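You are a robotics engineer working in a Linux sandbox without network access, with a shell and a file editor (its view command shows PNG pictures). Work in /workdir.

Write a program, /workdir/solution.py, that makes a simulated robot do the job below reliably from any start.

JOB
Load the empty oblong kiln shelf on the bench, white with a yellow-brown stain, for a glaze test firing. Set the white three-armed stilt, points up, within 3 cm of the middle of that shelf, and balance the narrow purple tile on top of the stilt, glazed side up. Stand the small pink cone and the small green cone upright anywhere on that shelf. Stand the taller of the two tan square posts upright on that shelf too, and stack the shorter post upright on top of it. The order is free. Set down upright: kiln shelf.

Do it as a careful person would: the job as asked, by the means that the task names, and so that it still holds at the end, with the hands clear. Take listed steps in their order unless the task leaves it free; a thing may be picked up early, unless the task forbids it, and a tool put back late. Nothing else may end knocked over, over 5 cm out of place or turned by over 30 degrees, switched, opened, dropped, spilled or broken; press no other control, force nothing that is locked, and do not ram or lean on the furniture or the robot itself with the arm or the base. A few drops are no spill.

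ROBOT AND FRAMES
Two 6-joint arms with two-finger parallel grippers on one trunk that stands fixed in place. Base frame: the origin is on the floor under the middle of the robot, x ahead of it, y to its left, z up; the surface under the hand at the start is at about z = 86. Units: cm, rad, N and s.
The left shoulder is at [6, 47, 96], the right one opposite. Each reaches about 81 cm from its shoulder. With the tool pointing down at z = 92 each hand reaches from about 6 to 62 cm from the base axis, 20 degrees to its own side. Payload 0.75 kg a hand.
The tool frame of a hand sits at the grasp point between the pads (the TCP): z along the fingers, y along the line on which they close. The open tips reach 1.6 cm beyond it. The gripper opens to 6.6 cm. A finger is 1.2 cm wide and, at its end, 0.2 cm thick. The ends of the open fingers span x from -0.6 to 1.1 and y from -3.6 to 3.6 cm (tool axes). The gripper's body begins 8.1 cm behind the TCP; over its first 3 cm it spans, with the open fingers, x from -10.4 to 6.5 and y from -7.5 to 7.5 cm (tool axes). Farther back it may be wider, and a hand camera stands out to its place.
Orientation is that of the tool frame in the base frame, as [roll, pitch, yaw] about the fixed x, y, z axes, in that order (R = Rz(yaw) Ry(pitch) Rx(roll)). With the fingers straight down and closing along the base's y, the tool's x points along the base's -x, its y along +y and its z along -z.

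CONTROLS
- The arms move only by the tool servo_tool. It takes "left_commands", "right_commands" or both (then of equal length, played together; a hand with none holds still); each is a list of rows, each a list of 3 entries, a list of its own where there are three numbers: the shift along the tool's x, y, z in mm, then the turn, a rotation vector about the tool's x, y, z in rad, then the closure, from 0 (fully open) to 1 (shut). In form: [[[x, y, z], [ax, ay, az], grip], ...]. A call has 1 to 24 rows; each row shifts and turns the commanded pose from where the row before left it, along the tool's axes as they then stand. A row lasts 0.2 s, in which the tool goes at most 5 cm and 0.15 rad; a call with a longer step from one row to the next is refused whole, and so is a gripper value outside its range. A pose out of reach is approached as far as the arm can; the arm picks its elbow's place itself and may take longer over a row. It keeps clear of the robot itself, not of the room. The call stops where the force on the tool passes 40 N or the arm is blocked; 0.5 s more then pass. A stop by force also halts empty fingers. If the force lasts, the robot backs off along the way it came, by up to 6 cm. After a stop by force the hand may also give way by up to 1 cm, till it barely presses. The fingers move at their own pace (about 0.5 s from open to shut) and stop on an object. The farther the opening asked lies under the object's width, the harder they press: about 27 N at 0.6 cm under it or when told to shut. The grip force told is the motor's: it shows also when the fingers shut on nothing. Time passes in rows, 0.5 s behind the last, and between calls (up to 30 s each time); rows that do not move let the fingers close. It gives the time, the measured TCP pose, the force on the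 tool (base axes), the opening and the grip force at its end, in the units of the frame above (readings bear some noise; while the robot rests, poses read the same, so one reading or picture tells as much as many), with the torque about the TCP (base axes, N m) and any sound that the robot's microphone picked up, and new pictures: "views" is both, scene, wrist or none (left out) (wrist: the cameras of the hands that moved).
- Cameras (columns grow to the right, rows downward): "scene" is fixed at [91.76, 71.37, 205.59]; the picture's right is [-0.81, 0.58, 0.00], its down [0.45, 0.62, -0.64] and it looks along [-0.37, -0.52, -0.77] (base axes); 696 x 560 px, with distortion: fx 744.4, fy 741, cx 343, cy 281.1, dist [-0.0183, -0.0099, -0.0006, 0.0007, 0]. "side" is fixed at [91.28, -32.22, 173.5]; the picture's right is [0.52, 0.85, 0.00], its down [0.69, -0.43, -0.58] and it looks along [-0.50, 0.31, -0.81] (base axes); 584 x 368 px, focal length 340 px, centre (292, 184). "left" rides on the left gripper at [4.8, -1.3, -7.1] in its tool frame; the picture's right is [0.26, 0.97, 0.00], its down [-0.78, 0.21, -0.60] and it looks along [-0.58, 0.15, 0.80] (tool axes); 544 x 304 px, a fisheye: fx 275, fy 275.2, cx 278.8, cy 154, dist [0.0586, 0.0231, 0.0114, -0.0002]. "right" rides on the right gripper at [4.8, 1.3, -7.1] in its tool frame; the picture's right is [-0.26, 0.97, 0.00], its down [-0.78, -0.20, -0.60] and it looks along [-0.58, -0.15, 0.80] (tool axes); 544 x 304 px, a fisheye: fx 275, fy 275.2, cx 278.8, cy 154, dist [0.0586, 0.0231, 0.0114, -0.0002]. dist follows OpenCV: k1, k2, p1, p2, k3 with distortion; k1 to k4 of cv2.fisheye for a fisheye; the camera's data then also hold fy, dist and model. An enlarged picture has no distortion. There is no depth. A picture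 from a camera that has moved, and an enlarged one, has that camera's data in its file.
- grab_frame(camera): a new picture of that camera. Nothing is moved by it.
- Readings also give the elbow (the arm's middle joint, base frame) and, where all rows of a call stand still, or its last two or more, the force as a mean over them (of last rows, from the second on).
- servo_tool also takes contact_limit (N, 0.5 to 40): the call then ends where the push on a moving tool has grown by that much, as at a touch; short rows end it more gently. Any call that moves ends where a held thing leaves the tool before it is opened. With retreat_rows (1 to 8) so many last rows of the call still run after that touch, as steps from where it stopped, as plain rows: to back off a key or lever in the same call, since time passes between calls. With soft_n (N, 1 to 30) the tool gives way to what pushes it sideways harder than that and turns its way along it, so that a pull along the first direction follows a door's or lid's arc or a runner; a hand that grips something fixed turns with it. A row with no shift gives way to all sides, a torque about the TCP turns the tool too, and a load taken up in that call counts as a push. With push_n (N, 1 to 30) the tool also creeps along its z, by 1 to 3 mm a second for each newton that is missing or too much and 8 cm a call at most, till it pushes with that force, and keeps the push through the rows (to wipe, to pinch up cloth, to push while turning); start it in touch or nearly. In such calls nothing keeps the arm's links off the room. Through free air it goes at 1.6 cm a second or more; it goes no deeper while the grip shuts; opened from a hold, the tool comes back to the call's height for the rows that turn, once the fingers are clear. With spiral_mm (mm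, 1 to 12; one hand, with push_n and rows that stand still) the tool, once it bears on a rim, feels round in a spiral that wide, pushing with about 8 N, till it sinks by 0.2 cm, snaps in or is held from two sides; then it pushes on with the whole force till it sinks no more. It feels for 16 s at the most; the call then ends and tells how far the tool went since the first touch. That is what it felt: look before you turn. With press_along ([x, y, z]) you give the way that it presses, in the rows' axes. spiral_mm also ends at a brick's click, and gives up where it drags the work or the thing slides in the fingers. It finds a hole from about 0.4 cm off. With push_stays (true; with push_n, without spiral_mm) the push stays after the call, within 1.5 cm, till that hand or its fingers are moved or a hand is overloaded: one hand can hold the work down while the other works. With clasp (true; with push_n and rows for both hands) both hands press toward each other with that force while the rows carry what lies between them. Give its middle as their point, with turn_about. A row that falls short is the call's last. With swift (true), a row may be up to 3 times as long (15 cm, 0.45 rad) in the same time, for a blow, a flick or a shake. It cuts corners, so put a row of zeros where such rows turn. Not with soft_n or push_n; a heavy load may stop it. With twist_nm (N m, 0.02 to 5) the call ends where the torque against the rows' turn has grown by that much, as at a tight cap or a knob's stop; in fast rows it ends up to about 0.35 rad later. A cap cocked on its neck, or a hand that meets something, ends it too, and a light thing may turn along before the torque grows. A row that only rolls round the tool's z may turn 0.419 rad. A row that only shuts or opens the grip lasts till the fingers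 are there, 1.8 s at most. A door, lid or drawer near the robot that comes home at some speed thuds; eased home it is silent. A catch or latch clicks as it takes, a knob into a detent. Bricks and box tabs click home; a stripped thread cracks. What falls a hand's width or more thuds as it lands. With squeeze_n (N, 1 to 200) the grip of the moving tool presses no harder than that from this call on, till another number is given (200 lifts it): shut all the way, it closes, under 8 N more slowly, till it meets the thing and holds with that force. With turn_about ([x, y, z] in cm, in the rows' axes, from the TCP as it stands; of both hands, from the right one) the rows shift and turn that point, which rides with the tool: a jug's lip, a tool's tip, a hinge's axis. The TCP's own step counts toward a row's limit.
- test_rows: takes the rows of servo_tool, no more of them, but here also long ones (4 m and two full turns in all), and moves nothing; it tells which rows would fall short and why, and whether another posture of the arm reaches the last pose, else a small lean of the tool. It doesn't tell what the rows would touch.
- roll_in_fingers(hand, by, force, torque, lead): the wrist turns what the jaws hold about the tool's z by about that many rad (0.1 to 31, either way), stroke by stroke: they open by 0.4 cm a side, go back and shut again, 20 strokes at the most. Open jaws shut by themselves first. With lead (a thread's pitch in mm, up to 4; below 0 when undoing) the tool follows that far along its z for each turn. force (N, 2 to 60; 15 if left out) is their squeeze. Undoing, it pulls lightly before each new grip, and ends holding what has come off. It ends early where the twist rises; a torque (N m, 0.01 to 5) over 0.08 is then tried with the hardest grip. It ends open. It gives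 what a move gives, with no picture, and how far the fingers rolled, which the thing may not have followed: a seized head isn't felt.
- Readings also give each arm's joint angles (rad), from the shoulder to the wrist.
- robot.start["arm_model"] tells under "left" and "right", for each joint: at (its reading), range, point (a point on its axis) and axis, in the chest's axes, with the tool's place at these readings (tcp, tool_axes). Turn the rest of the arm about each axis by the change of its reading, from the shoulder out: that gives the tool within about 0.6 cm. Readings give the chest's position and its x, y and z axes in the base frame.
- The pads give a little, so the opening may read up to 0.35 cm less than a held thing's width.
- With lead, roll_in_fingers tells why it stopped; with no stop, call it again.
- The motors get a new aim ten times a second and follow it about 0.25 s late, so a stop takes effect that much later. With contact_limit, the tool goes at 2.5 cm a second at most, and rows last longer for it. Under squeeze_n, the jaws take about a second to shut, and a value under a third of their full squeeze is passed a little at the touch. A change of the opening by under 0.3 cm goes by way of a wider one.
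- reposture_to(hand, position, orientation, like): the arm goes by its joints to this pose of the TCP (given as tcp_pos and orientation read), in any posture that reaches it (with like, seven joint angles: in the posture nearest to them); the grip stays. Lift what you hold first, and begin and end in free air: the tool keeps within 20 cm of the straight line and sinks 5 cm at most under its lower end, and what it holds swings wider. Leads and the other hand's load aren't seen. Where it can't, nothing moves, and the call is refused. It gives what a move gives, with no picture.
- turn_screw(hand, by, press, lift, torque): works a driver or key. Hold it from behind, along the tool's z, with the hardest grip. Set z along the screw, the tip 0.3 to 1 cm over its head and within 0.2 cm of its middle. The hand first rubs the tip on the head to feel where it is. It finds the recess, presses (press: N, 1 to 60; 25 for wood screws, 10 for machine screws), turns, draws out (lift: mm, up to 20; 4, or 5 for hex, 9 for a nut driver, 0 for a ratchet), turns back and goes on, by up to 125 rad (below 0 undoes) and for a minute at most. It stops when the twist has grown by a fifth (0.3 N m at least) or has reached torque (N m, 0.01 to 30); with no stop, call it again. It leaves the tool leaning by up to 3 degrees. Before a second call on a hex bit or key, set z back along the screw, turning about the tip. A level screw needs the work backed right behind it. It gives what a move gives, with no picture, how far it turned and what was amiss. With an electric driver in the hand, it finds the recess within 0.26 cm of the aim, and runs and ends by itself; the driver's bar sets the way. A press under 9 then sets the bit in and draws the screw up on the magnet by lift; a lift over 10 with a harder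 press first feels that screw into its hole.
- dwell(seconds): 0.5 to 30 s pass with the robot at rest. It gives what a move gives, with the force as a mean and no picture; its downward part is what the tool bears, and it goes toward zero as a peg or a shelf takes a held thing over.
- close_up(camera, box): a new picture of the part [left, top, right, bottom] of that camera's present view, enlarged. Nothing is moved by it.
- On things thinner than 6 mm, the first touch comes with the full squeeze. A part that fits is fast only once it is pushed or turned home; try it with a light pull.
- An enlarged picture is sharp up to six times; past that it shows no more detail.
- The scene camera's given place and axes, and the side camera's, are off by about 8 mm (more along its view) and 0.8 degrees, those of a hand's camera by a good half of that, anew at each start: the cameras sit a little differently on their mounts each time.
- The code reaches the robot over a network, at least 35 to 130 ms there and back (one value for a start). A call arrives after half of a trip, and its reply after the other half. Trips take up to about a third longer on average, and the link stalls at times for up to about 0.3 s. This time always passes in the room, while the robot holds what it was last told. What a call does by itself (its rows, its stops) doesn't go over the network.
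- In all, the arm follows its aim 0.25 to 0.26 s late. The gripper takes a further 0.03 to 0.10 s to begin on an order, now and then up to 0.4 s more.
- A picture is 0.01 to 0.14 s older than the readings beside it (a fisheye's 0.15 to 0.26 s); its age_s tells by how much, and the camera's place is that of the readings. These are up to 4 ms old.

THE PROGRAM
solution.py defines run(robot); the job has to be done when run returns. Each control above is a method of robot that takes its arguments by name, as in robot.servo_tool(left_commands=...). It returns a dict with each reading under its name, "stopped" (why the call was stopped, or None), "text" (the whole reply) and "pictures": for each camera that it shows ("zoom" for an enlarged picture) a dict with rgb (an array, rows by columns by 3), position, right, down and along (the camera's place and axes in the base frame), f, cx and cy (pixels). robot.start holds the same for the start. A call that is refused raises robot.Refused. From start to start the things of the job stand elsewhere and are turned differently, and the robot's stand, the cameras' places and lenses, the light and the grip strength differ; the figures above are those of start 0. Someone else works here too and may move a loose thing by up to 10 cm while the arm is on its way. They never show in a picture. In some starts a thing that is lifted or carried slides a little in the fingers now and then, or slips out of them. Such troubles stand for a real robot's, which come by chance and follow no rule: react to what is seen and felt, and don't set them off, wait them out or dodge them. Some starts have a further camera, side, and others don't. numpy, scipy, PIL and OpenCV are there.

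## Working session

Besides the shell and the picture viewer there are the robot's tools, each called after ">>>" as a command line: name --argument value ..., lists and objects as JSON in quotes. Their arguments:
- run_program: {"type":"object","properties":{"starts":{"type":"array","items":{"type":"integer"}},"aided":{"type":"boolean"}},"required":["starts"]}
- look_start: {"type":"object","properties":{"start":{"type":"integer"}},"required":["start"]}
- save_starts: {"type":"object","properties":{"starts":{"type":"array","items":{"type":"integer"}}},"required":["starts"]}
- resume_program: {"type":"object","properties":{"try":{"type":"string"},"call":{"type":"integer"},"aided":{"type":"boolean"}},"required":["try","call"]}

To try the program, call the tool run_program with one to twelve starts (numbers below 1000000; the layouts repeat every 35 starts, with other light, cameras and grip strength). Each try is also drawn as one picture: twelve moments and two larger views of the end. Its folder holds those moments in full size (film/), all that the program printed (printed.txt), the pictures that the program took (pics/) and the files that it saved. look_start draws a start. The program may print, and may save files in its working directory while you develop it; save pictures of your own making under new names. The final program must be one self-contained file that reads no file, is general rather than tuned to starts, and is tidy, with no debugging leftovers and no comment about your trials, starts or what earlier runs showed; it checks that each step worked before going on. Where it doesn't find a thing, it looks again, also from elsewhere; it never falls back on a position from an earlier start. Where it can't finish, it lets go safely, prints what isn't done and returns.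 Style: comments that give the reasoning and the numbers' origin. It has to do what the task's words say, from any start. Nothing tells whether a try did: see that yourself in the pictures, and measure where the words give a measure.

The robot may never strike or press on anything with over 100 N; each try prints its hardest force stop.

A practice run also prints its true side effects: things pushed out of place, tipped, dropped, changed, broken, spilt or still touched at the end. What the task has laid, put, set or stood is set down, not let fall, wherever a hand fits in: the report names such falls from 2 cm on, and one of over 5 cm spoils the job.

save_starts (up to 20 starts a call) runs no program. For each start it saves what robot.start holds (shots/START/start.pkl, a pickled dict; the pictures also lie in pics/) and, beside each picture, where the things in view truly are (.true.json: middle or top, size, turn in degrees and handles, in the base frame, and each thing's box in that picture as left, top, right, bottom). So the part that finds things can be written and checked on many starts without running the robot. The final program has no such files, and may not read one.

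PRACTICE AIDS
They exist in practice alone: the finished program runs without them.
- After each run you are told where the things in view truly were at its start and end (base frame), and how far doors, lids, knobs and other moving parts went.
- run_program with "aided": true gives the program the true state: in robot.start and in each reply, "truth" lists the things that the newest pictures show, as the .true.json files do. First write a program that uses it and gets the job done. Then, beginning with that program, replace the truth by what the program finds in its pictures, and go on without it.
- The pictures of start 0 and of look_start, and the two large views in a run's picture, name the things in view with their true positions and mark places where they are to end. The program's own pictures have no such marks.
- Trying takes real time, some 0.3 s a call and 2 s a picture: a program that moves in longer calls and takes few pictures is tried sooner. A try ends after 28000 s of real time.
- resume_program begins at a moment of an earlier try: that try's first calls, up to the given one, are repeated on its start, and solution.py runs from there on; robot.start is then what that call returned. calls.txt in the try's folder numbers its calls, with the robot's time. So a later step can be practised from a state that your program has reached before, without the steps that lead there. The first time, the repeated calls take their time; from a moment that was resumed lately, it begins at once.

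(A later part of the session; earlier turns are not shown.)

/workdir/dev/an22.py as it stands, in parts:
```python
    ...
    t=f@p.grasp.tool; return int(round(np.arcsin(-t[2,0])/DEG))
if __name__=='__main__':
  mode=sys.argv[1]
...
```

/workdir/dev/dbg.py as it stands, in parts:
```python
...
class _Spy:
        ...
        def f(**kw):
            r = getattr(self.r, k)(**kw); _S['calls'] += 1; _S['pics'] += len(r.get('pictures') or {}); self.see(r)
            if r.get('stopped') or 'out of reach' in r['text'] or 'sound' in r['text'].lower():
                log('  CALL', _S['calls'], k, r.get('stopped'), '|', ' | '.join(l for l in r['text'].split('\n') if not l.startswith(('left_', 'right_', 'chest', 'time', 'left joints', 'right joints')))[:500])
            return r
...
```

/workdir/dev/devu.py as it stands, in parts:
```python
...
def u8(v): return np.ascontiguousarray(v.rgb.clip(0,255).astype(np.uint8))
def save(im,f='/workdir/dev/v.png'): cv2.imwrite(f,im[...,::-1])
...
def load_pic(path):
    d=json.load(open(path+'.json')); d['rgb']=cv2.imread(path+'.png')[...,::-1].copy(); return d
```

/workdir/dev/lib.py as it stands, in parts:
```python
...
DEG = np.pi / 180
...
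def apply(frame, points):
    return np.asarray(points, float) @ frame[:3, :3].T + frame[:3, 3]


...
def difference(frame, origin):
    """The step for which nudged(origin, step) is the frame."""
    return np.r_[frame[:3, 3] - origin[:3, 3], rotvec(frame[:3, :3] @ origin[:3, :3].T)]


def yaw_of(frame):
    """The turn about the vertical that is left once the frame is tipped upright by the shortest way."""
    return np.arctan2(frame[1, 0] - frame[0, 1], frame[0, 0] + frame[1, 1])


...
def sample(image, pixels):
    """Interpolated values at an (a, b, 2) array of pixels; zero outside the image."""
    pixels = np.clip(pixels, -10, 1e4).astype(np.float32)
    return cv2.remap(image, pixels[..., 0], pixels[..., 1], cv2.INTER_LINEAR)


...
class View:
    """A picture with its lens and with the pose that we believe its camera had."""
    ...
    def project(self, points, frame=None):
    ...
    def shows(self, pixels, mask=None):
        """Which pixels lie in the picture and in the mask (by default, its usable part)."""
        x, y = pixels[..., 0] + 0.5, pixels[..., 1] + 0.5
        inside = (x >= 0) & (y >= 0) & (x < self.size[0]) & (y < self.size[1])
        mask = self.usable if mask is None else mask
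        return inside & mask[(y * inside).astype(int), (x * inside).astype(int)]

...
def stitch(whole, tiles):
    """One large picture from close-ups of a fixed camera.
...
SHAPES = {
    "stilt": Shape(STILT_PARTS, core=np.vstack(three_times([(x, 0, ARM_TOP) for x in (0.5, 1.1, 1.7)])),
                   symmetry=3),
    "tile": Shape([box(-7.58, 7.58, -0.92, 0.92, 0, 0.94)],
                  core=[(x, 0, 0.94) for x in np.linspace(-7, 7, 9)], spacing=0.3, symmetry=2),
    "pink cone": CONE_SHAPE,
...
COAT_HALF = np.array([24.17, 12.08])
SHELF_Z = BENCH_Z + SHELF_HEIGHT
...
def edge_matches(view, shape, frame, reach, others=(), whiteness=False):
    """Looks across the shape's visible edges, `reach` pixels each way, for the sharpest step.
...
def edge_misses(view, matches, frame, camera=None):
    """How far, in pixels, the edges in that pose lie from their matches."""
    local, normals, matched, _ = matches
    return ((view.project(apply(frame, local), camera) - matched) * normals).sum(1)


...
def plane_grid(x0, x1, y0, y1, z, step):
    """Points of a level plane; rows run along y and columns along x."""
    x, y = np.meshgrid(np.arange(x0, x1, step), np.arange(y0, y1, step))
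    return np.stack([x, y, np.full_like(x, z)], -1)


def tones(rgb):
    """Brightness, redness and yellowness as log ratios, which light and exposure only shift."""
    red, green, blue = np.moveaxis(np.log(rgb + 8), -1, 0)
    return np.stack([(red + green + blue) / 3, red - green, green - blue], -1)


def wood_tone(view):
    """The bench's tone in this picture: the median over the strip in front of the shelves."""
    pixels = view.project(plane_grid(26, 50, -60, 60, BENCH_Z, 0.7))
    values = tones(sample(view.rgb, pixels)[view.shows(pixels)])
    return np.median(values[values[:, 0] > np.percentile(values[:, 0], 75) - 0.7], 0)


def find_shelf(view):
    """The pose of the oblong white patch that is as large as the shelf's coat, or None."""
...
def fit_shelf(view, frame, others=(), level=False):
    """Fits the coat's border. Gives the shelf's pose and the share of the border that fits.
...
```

```bash
cd /workdir/dev; cat > an51.py <<'EOF'
from devu import *
def stitched(run):
    fs=sorted(glob.glob(f'/workdir/runs/{run}/pics/*.png')); k=[i for i,f in enumerate(fs) if f.endswith('_scene.png')][1]
    return stitch(View(load_pic(fs[k][:-4])),[View(load_pic(f[:-4])) for f in fs[k+1:k+10]])
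if __name__=='__main__':
    v=stitched(sys.argv[1]); g=v.frame.copy(); r=find_shelf(v); f,share=fit_shelf(v,r,level=True); print(r[:3,3],f[:3,3],share,difference(v.frame,g))
    im=u8(v); raw=im.copy()
    m=edge_matches(v,SHAPES['shelf'],f,8,(),True); miss=edge_misses(v,m,f)
    for p,e,s in zip(m[2],miss,m[3]): cv2.circle(im,(int(p[0]*8),int(p[1]*8)),12,(0,255,0) if abs(e)<1.5 and s>0.04 else (255,0,0),-1,cv2.LINE_AA,3)
    p=v.project(apply(f,SHAPES['shelf'].corners)); lo=(p.min(0)-30).astype(int).clip(0); hi=(p.max(0)+30).astype(int)
    save(np.hstack([x[lo[1]:hi[1],lo[0]:hi[0]] for x in (raw,im)]))
EOF
OMP_NUM_THREADS=1 python an51.py 025_start2554
```

```text
[52. 10. 86.] [51.66  8.74 86.  ] 0.9917355371900827 [-0.77 -0.24  1.39  0.   -0.01  0.  ]
```

View /workdir/dev/v.png

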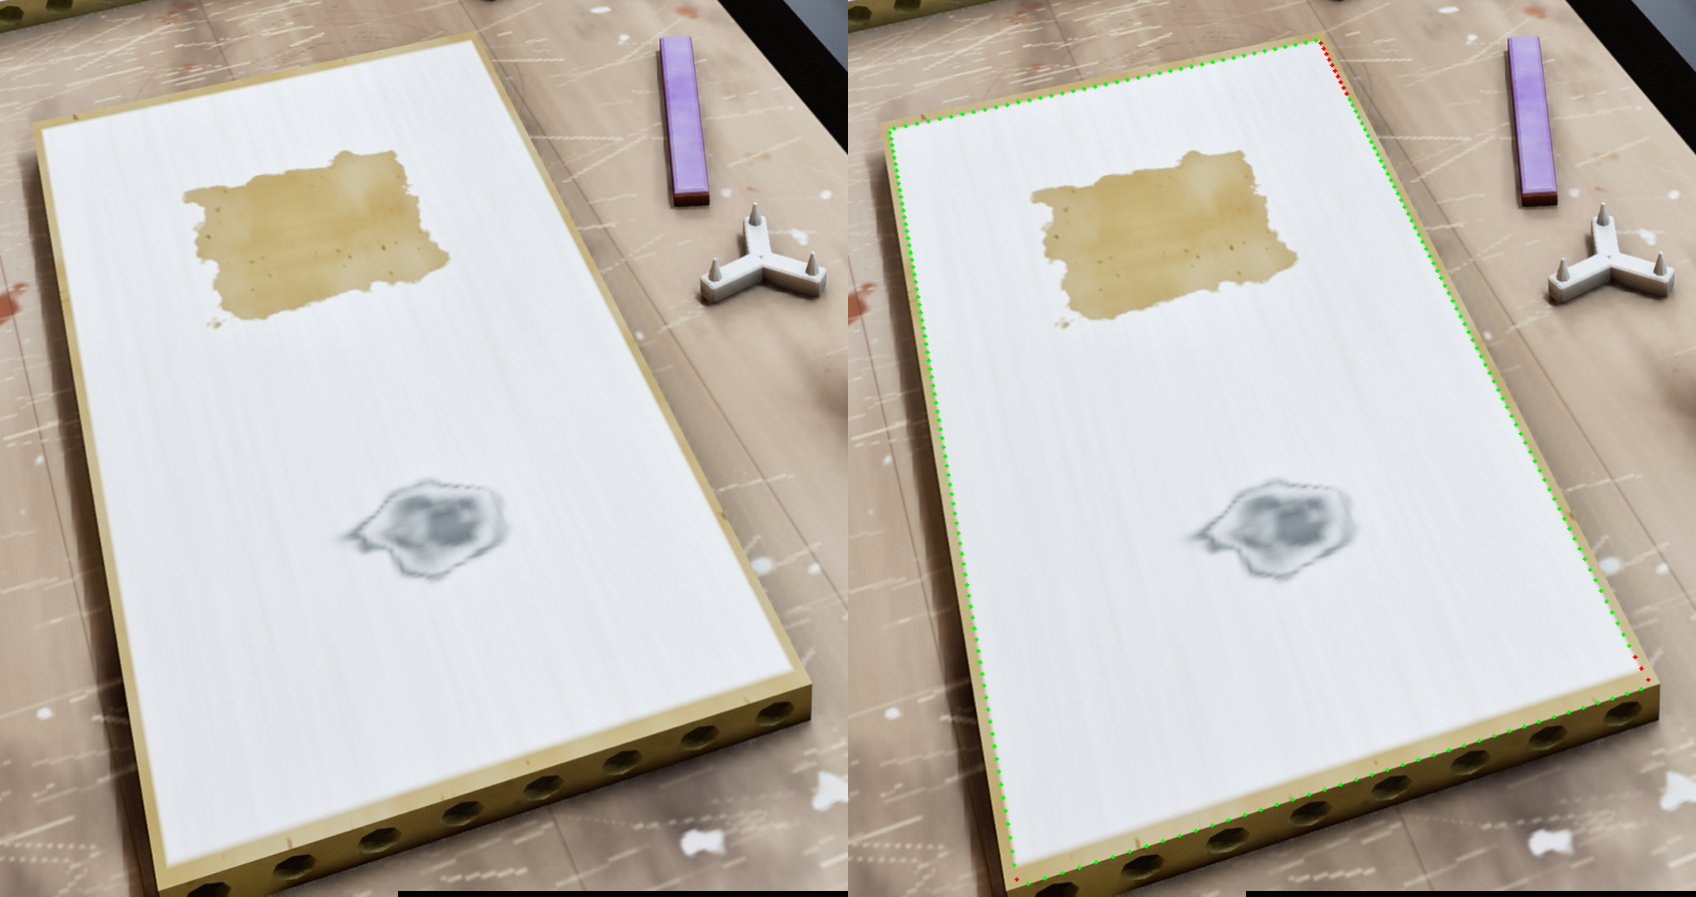

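```bash
cd /workdir/dev; cat > an52.py <<'EOF'
from an51 import *
out=[]
for run in sys.argv[1:]:
    v=stitched(run); grid = plane_grid(25, 105, -75, 75, SHELF_Z, 0.5); pixels = v.project(grid)
    tone = tones(sample(v.rgb, pixels)) - wood_tone(v)
    known = v.shows(pixels) & (tone[..., 0] > -0.8)
    white = known & (tone[..., 0] > 0.08) & (tone[..., 1] < -0.05) & (tone[..., 2] < -0.06)
    im=sample(v.rgb,pixels).astype(np.uint8); w=np.where(white,255,np.where(known,90,0)).astype(np.uint8)[...,None].repeat(3,-1)
    r=find_shelf(v); c=apply(r,[[*(COAT_HALF*s),0] for s in ((1,1),(-1,1),(-1,-1),(1,-1))]); 
    both=cv2.resize(np.hstack([im,w]),None,fx=2.5,fy=2.5,interpolation=cv2.INTER_NEAREST)
    for off in (0,160): cv2.polylines(both,[(((c[:,:2]-[25,-75])/0.5+[off+0.5,0.5])*2.5).astype(np.int32)],True,(255,0,0))
    out.append(both); print(yaw_of(r)/DEG, np.median(tone[white],0))
save(np.hstack(out))
EOF
OMP_NUM_THREADS=1 python an52.py 025_start2554
```

```text
87.0 [ 0.22 -0.08 -0.1 ]
```

View /workdir/dev/v.png

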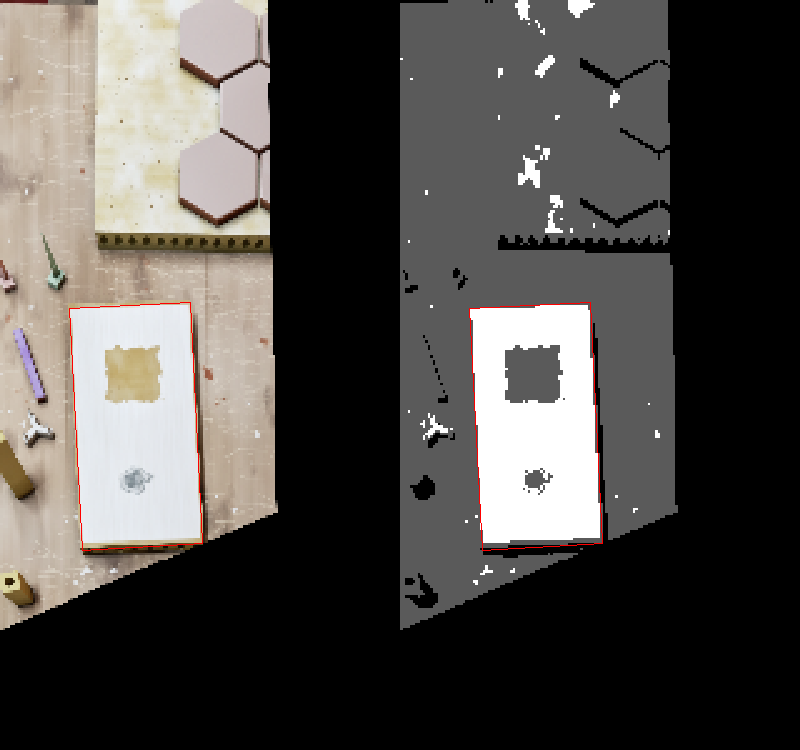

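```bash
cd /workdir; ls; ls dev | head -100; wc -l dev/p*.py
```

```text
dev
keep
keep2
pics
runs
shots
solution.py
start0
allj.pkl
an1.py
an10.py
an11.py
an12.py
an13.py
an14.py
an15.py
an16.py
an17.py
an18.py
an19.py
an2.py
an20.py
an21.py
an22.py
an23.py
an24.py
an25.py
an26.py
an27.py
an28.py
an29.py
an3.py
an30.py
an31.py
an32.py
an33.py
an34.py
an35.py
an36.py
an37.py
an38.py
an4.py
an40.py
an41.py
an42.py
an43.py
an5.py
an50.py
an51.py
an52.py
an6.py
an7.py
an8.py
an9.py
build.sh
cal19.pkl
cal20.pkl
cal32.pkl
cal5.pkl
clutter.pkl
dbg.py
devu.py
e50.py
e51.py
e60.py
e61.py
e62.py
ed.py
exp1.py
exp2.py
exp3.py
f0.txt
f1.txt
fr1.py
fr2.py
fr3.py
fr4.py
kin.py
lib.py
loc11.pkl
loc20.pkl
loc21.pkl
loc29.pkl
loc31.pkl
loc7.pkl
mkset.py
mont.py
o1.txt
o2.txt
p0_base.py
p1_view.py
p2_shapes.py
p3_shelf.py
p4_map.py
p5_find.py
p6_chain.py
p7_arm.py
p8_world.py
p9_plan.py
pA_job.py
sab.py
sab2.py
set11.pkl
set19.pkl
set20.pkl
set21.pkl
set29.pkl
set31.pkl
    95 dev/p0_base.py
   106 dev/p1_view.py
   245 dev/p2_shapes.py
    75 dev/p3_shelf.py
   166 dev/p4_map.py
   163 dev/p5_find.py
    69 dev/p6_chain.py
   254 dev/p7_arm.py
   265 dev/p8_world.py
   461 dev/p9_plan.py
   363 dev/pA_job.py
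  2262 total
```

```bash
cd /workdir; cat dev/build.sh; cat dev/ed.py; cat dev/p0_base.py dev/p1*.py
```

```text
#!/bin/sh
cd /workdir; cat $(LC_ALL=C ls dev/p[0-9A-Z]_*.py) > dev/lib.py; cat dev/lib.py "$@" > solution.py
def sub(p,*pairs):
    p='/workdir/dev/'+p; s=open(p).read()
    for a,b in pairs:
        assert a in s,(p,a); s=s.replace(a,b)
    open(p,'w').write(s)
def between(p,a,b,new):
    p='/workdir/dev/'+p; s=open(p).read(); i=s.index(a); j=len(s) if b is None else s.index(b,i+1)
    open(p,'w').write(s[:i]+new+s[j:])
"""Loads the white kiln shelf: the stilt with the tile on it, two cones, and a stack of two posts.

The scene camera finds the shelf and the things, by colour and then by fitting their outlines, and
draws a map of the bench's markings. Matched with that map, each picture from a hand tells where the
hand truly is, which its motors' readings miss by centimetres.

The job then goes step by step: survey the bench, plan a grasp and a way for the next thing that is
not in its place, pick it up, and put it down. The hands look before every touch. Whatever does not
go as planned raises Trouble, and the next step starts from what the cameras then show.
"""

import contextlib
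import copy
import functools
import itertools
from collections import namedtuple

import cv2
import numpy as np
from scipy.spatial import ConvexHull
from scipy.spatial.transform import Rotation

BENCH_Z = 86.0
UP = np.array([0.0, 0.0, 1.0])
DEG = np.pi / 180


# ---------------------------------------------------------------------------
# Poses are 4 x 4 matrices, lengths are in cm
# ---------------------------------------------------------------------------

def rot(vector):
    return cv2.Rodrigues(np.asarray(vector, float))[0]


def rotvec(matrix):
    return Rotation.from_matrix(matrix[:3, :3]).as_rotvec()


def pose(turn, place):
    result = np.eye(4)
    result[:3, :3], result[:3, 3] = turn, place
    return result


def flat_pose(x, y, z, yaw):
    return pose(rot([0, 0, yaw]), [x, y, z])


def inverse(frame):
    return pose(frame[:3, :3].T, -frame[:3, :3].T @ frame[:3, 3])


def apply(frame, points):
    return np.asarray(points, float) @ frame[:3, :3].T + frame[:3, 3]


def shifted(frame, shift):
    return pose(frame[:3, :3], frame[:3, 3] + shift)


def nudged(frame, step):
    """The frame shifted by step[:3] and turned about its own origin by step[3:], in base axes."""
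    return pose(rot(step[3:6]) @ frame[:3, :3], frame[:3, 3] + step[:3])


def difference(frame, origin):
    """The step for which nudged(origin, step) is the frame."""
    return np.r_[frame[:3, 3] - origin[:3, 3], rotvec(frame[:3, :3] @ origin[:3, :3].T)]


def yaw_of(frame):
    """The turn about the vertical that is left once the frame is tipped upright by the shortest way."""
    return np.arctan2(frame[1, 0] - frame[0, 1], frame[0, 0] + frame[1, 1])


def wrap(angle, period=2 * np.pi):
    return (angle + period / 2) % period - period / 2


def robust_fit(residuals, start, spread, scale, rounds=6):
    """Gauss-Newton with Cauchy weights and a prior of that spread round zero.

    Gives the parameters and their covariance; `scale` is the residuals' noise.
    """
    x, spread = np.array(start, float), np.asarray(spread, float)
    for _ in range(rounds):
        r = residuals(x)
        slopes = np.array([(residuals(x + 1e-4 * e) - r) / 1e-4 for e in np.eye(len(x))]).T
        weight = 1 / (1 + (r / (1.5 * scale)) ** 2) / scale ** 2
        normal = slopes.T @ (slopes * weight[:, None]) + np.diag(spread ** -2)
        x -= np.linalg.solve(normal, slopes.T @ (weight * r) + x / spread ** 2)
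    return x, np.linalg.inv(normal)


# ---------------------------------------------------------------------------
# Pictures
# ---------------------------------------------------------------------------

def sample(image, pixels):
    """Interpolated values at an (a, b, 2) array of pixels; zero outside the image."""
    pixels = np.clip(pixels, -10, 1e4).astype(np.float32)
    return cv2.remap(image, pixels[..., 0], pixels[..., 1], cv2.INTER_LINEAR)


def blur(image, sigma):
    return cv2.GaussianBlur(image, (0, 0), sigma)


def grow(mask, pixels):
    size = 2 * abs(int(pixels)) + 1
    work = cv2.dilate if pixels > 0 else cv2.erode
    return work(mask.astype(np.uint8), np.ones((size, size), np.uint8)) > 0


class View:
    """A picture with its lens and with the pose that we believe its camera had."""

    def __init__(self, picture):
        self.rgb = picture["rgb"].astype(np.float32)
        axes = np.array([picture["right"], picture["down"], picture["along"]], float).T
        self.frame = pose(Rotation.from_matrix(axes).as_matrix(), picture["position"])
        self.focal = np.array([picture["f"], picture.get("fy", picture["f"])], float)
        # The given centre counts from the first pixel's corner, arrays from its middle.
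        self.centre = np.array([picture["cx"], picture["cy"]], float) - 0.5
        self.lens, self.dist = picture.get("model"), picture.get("dist")
        self.size = np.array(self.rgb.shape[1::-1])
        self.smooth = blur(self.rgb, 0.8)
        self.usable = np.ones(self.rgb.shape[:2], bool)
        self.wood = None

    def project(self, points, frame=None):
        frame = self.frame if frame is None else frame
        local = (np.asarray(points, float) - frame[:3, 3]) @ frame[:3, :3]
        xy = local[..., :2] / np.maximum(local[..., 2:], 1e-2)
        if self.lens is not None:
            k = self.dist
            if self.lens == "fisheye":
                r = np.linalg.norm(xy, axis=-1, keepdims=True) + 1e-9
                t = np.arctan(r)
                xy = xy / r * t * (1 + k[0] * t ** 2 + k[1] * t ** 4 + k[2] * t ** 6 + k[3] * t ** 8)
            else:
                # Far outside the picture the polynomial would fold back into it.
                r2 = np.minimum((xy ** 2).sum(-1, keepdims=True), 1.5)
                x, y = xy[..., :1], xy[..., 1:]
                xy = xy * (1 + k[0] * r2 + k[1] * r2 ** 2 + k[4] * r2 ** 3) + np.concatenate(
                    [2 * k[2] * x * y + k[3] * (r2 + 2 * x * x),
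                     k[2] * (r2 + 2 * y * y) + 2 * k[3] * x * y], -1)
        return xy * self.focal + self.centre

    def rays(self, pixels):
        """Base-frame directions through pixels of a picture without distortion."""
        xy = (np.asarray(pixels, float) - self.centre) / self.focal
        return np.concatenate([xy, np.ones_like(xy[..., :1])], -1) @ self.frame[:3, :3].T

    def shows(self, pixels, mask=None):
        """Which pixels lie in the picture and in the mask (by default, its usable part)."""
        x, y = pixels[..., 0] + 0.5, pixels[..., 1] + 0.5
        inside = (x >= 0) & (y >= 0) & (x < self.size[0]) & (y < self.size[1])
        mask = self.usable if mask is None else mask
        return inside & mask[(y * inside).astype(int), (x * inside).astype(int)]

    def pixels_per_cm(self, point):
        return self.focal[0] / max((point - self.frame[:3, 3]) @ self.frame[:3, 2], 1.0)


def stitch(whole, tiles):
    """One large picture from close-ups of a fixed camera.

    Each close-up has an exposure of its own, so its broad shading is taken from the whole picture.
    """
    focal = np.mean([tile.focal[0] for tile in tiles])
    low = np.min([-tile.centre / tile.focal for tile in tiles], 0)
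    high = np.max([(tile.size - 1 - tile.centre) / tile.focal for tile in tiles], 0)
    size = np.ceil((high - low) * focal).astype(int)
    total, weights = np.zeros((size[1], size[0], 3), np.float32), np.zeros(size[::-1], np.float32)
    for tile in tiles:
        grid = np.stack(np.meshgrid(np.arange(tile.size[0]), np.arange(tile.size[1])), -1)
        pixels = whole.project(whole.frame[:3, 3] + tile.rays(grid))
        coarse, seen = sample(whole.rgb, pixels), grow(whole.shows(pixels), -4)
        matched = np.empty_like(tile.rgb)
        levels = np.linspace(1, 99, 25)
        for c in range(3):
            have = np.r_[0, np.percentile(blur(tile.rgb[..., c], 1.5)[seen], levels), 256]
            want = np.r_[0, np.percentile(coarse[..., c][seen], levels), 256]
            curve = np.polyfit(have[:-1], want[:-1], 2)
            matched[..., c] = np.polyval(curve, np.minimum(tile.rgb[..., c], have[-2] + 30))
        zoom = focal / tile.focal
        warp = np.c_[np.diag(zoom), -low * focal - tile.centre * zoom]
        # Weights that fade toward a tile's border hide the seams.
        weight = (np.minimum(grid, tile.size - 1 - grid).min(-1).clip(0, 20)).astype(np.float32)
        total += cv2.warpAffine(matched * weight[..., None], warp, tuple(size))
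        weights += cv2.warpAffine(weight, warp, tuple(size))
    axes = whole.frame[:3, :3].T
    view = View(dict(rgb=(total / np.maximum(weights, 1e-3)[..., None]).clip(0, 255),
                     right=axes[0], down=axes[1], along=axes[2], position=whole.frame[:3, 3],
                     f=focal, cx=0.5 - low[0] * focal, cy=0.5 - low[1] * focal))
    view.usable = weights > 0.5
    return view
```

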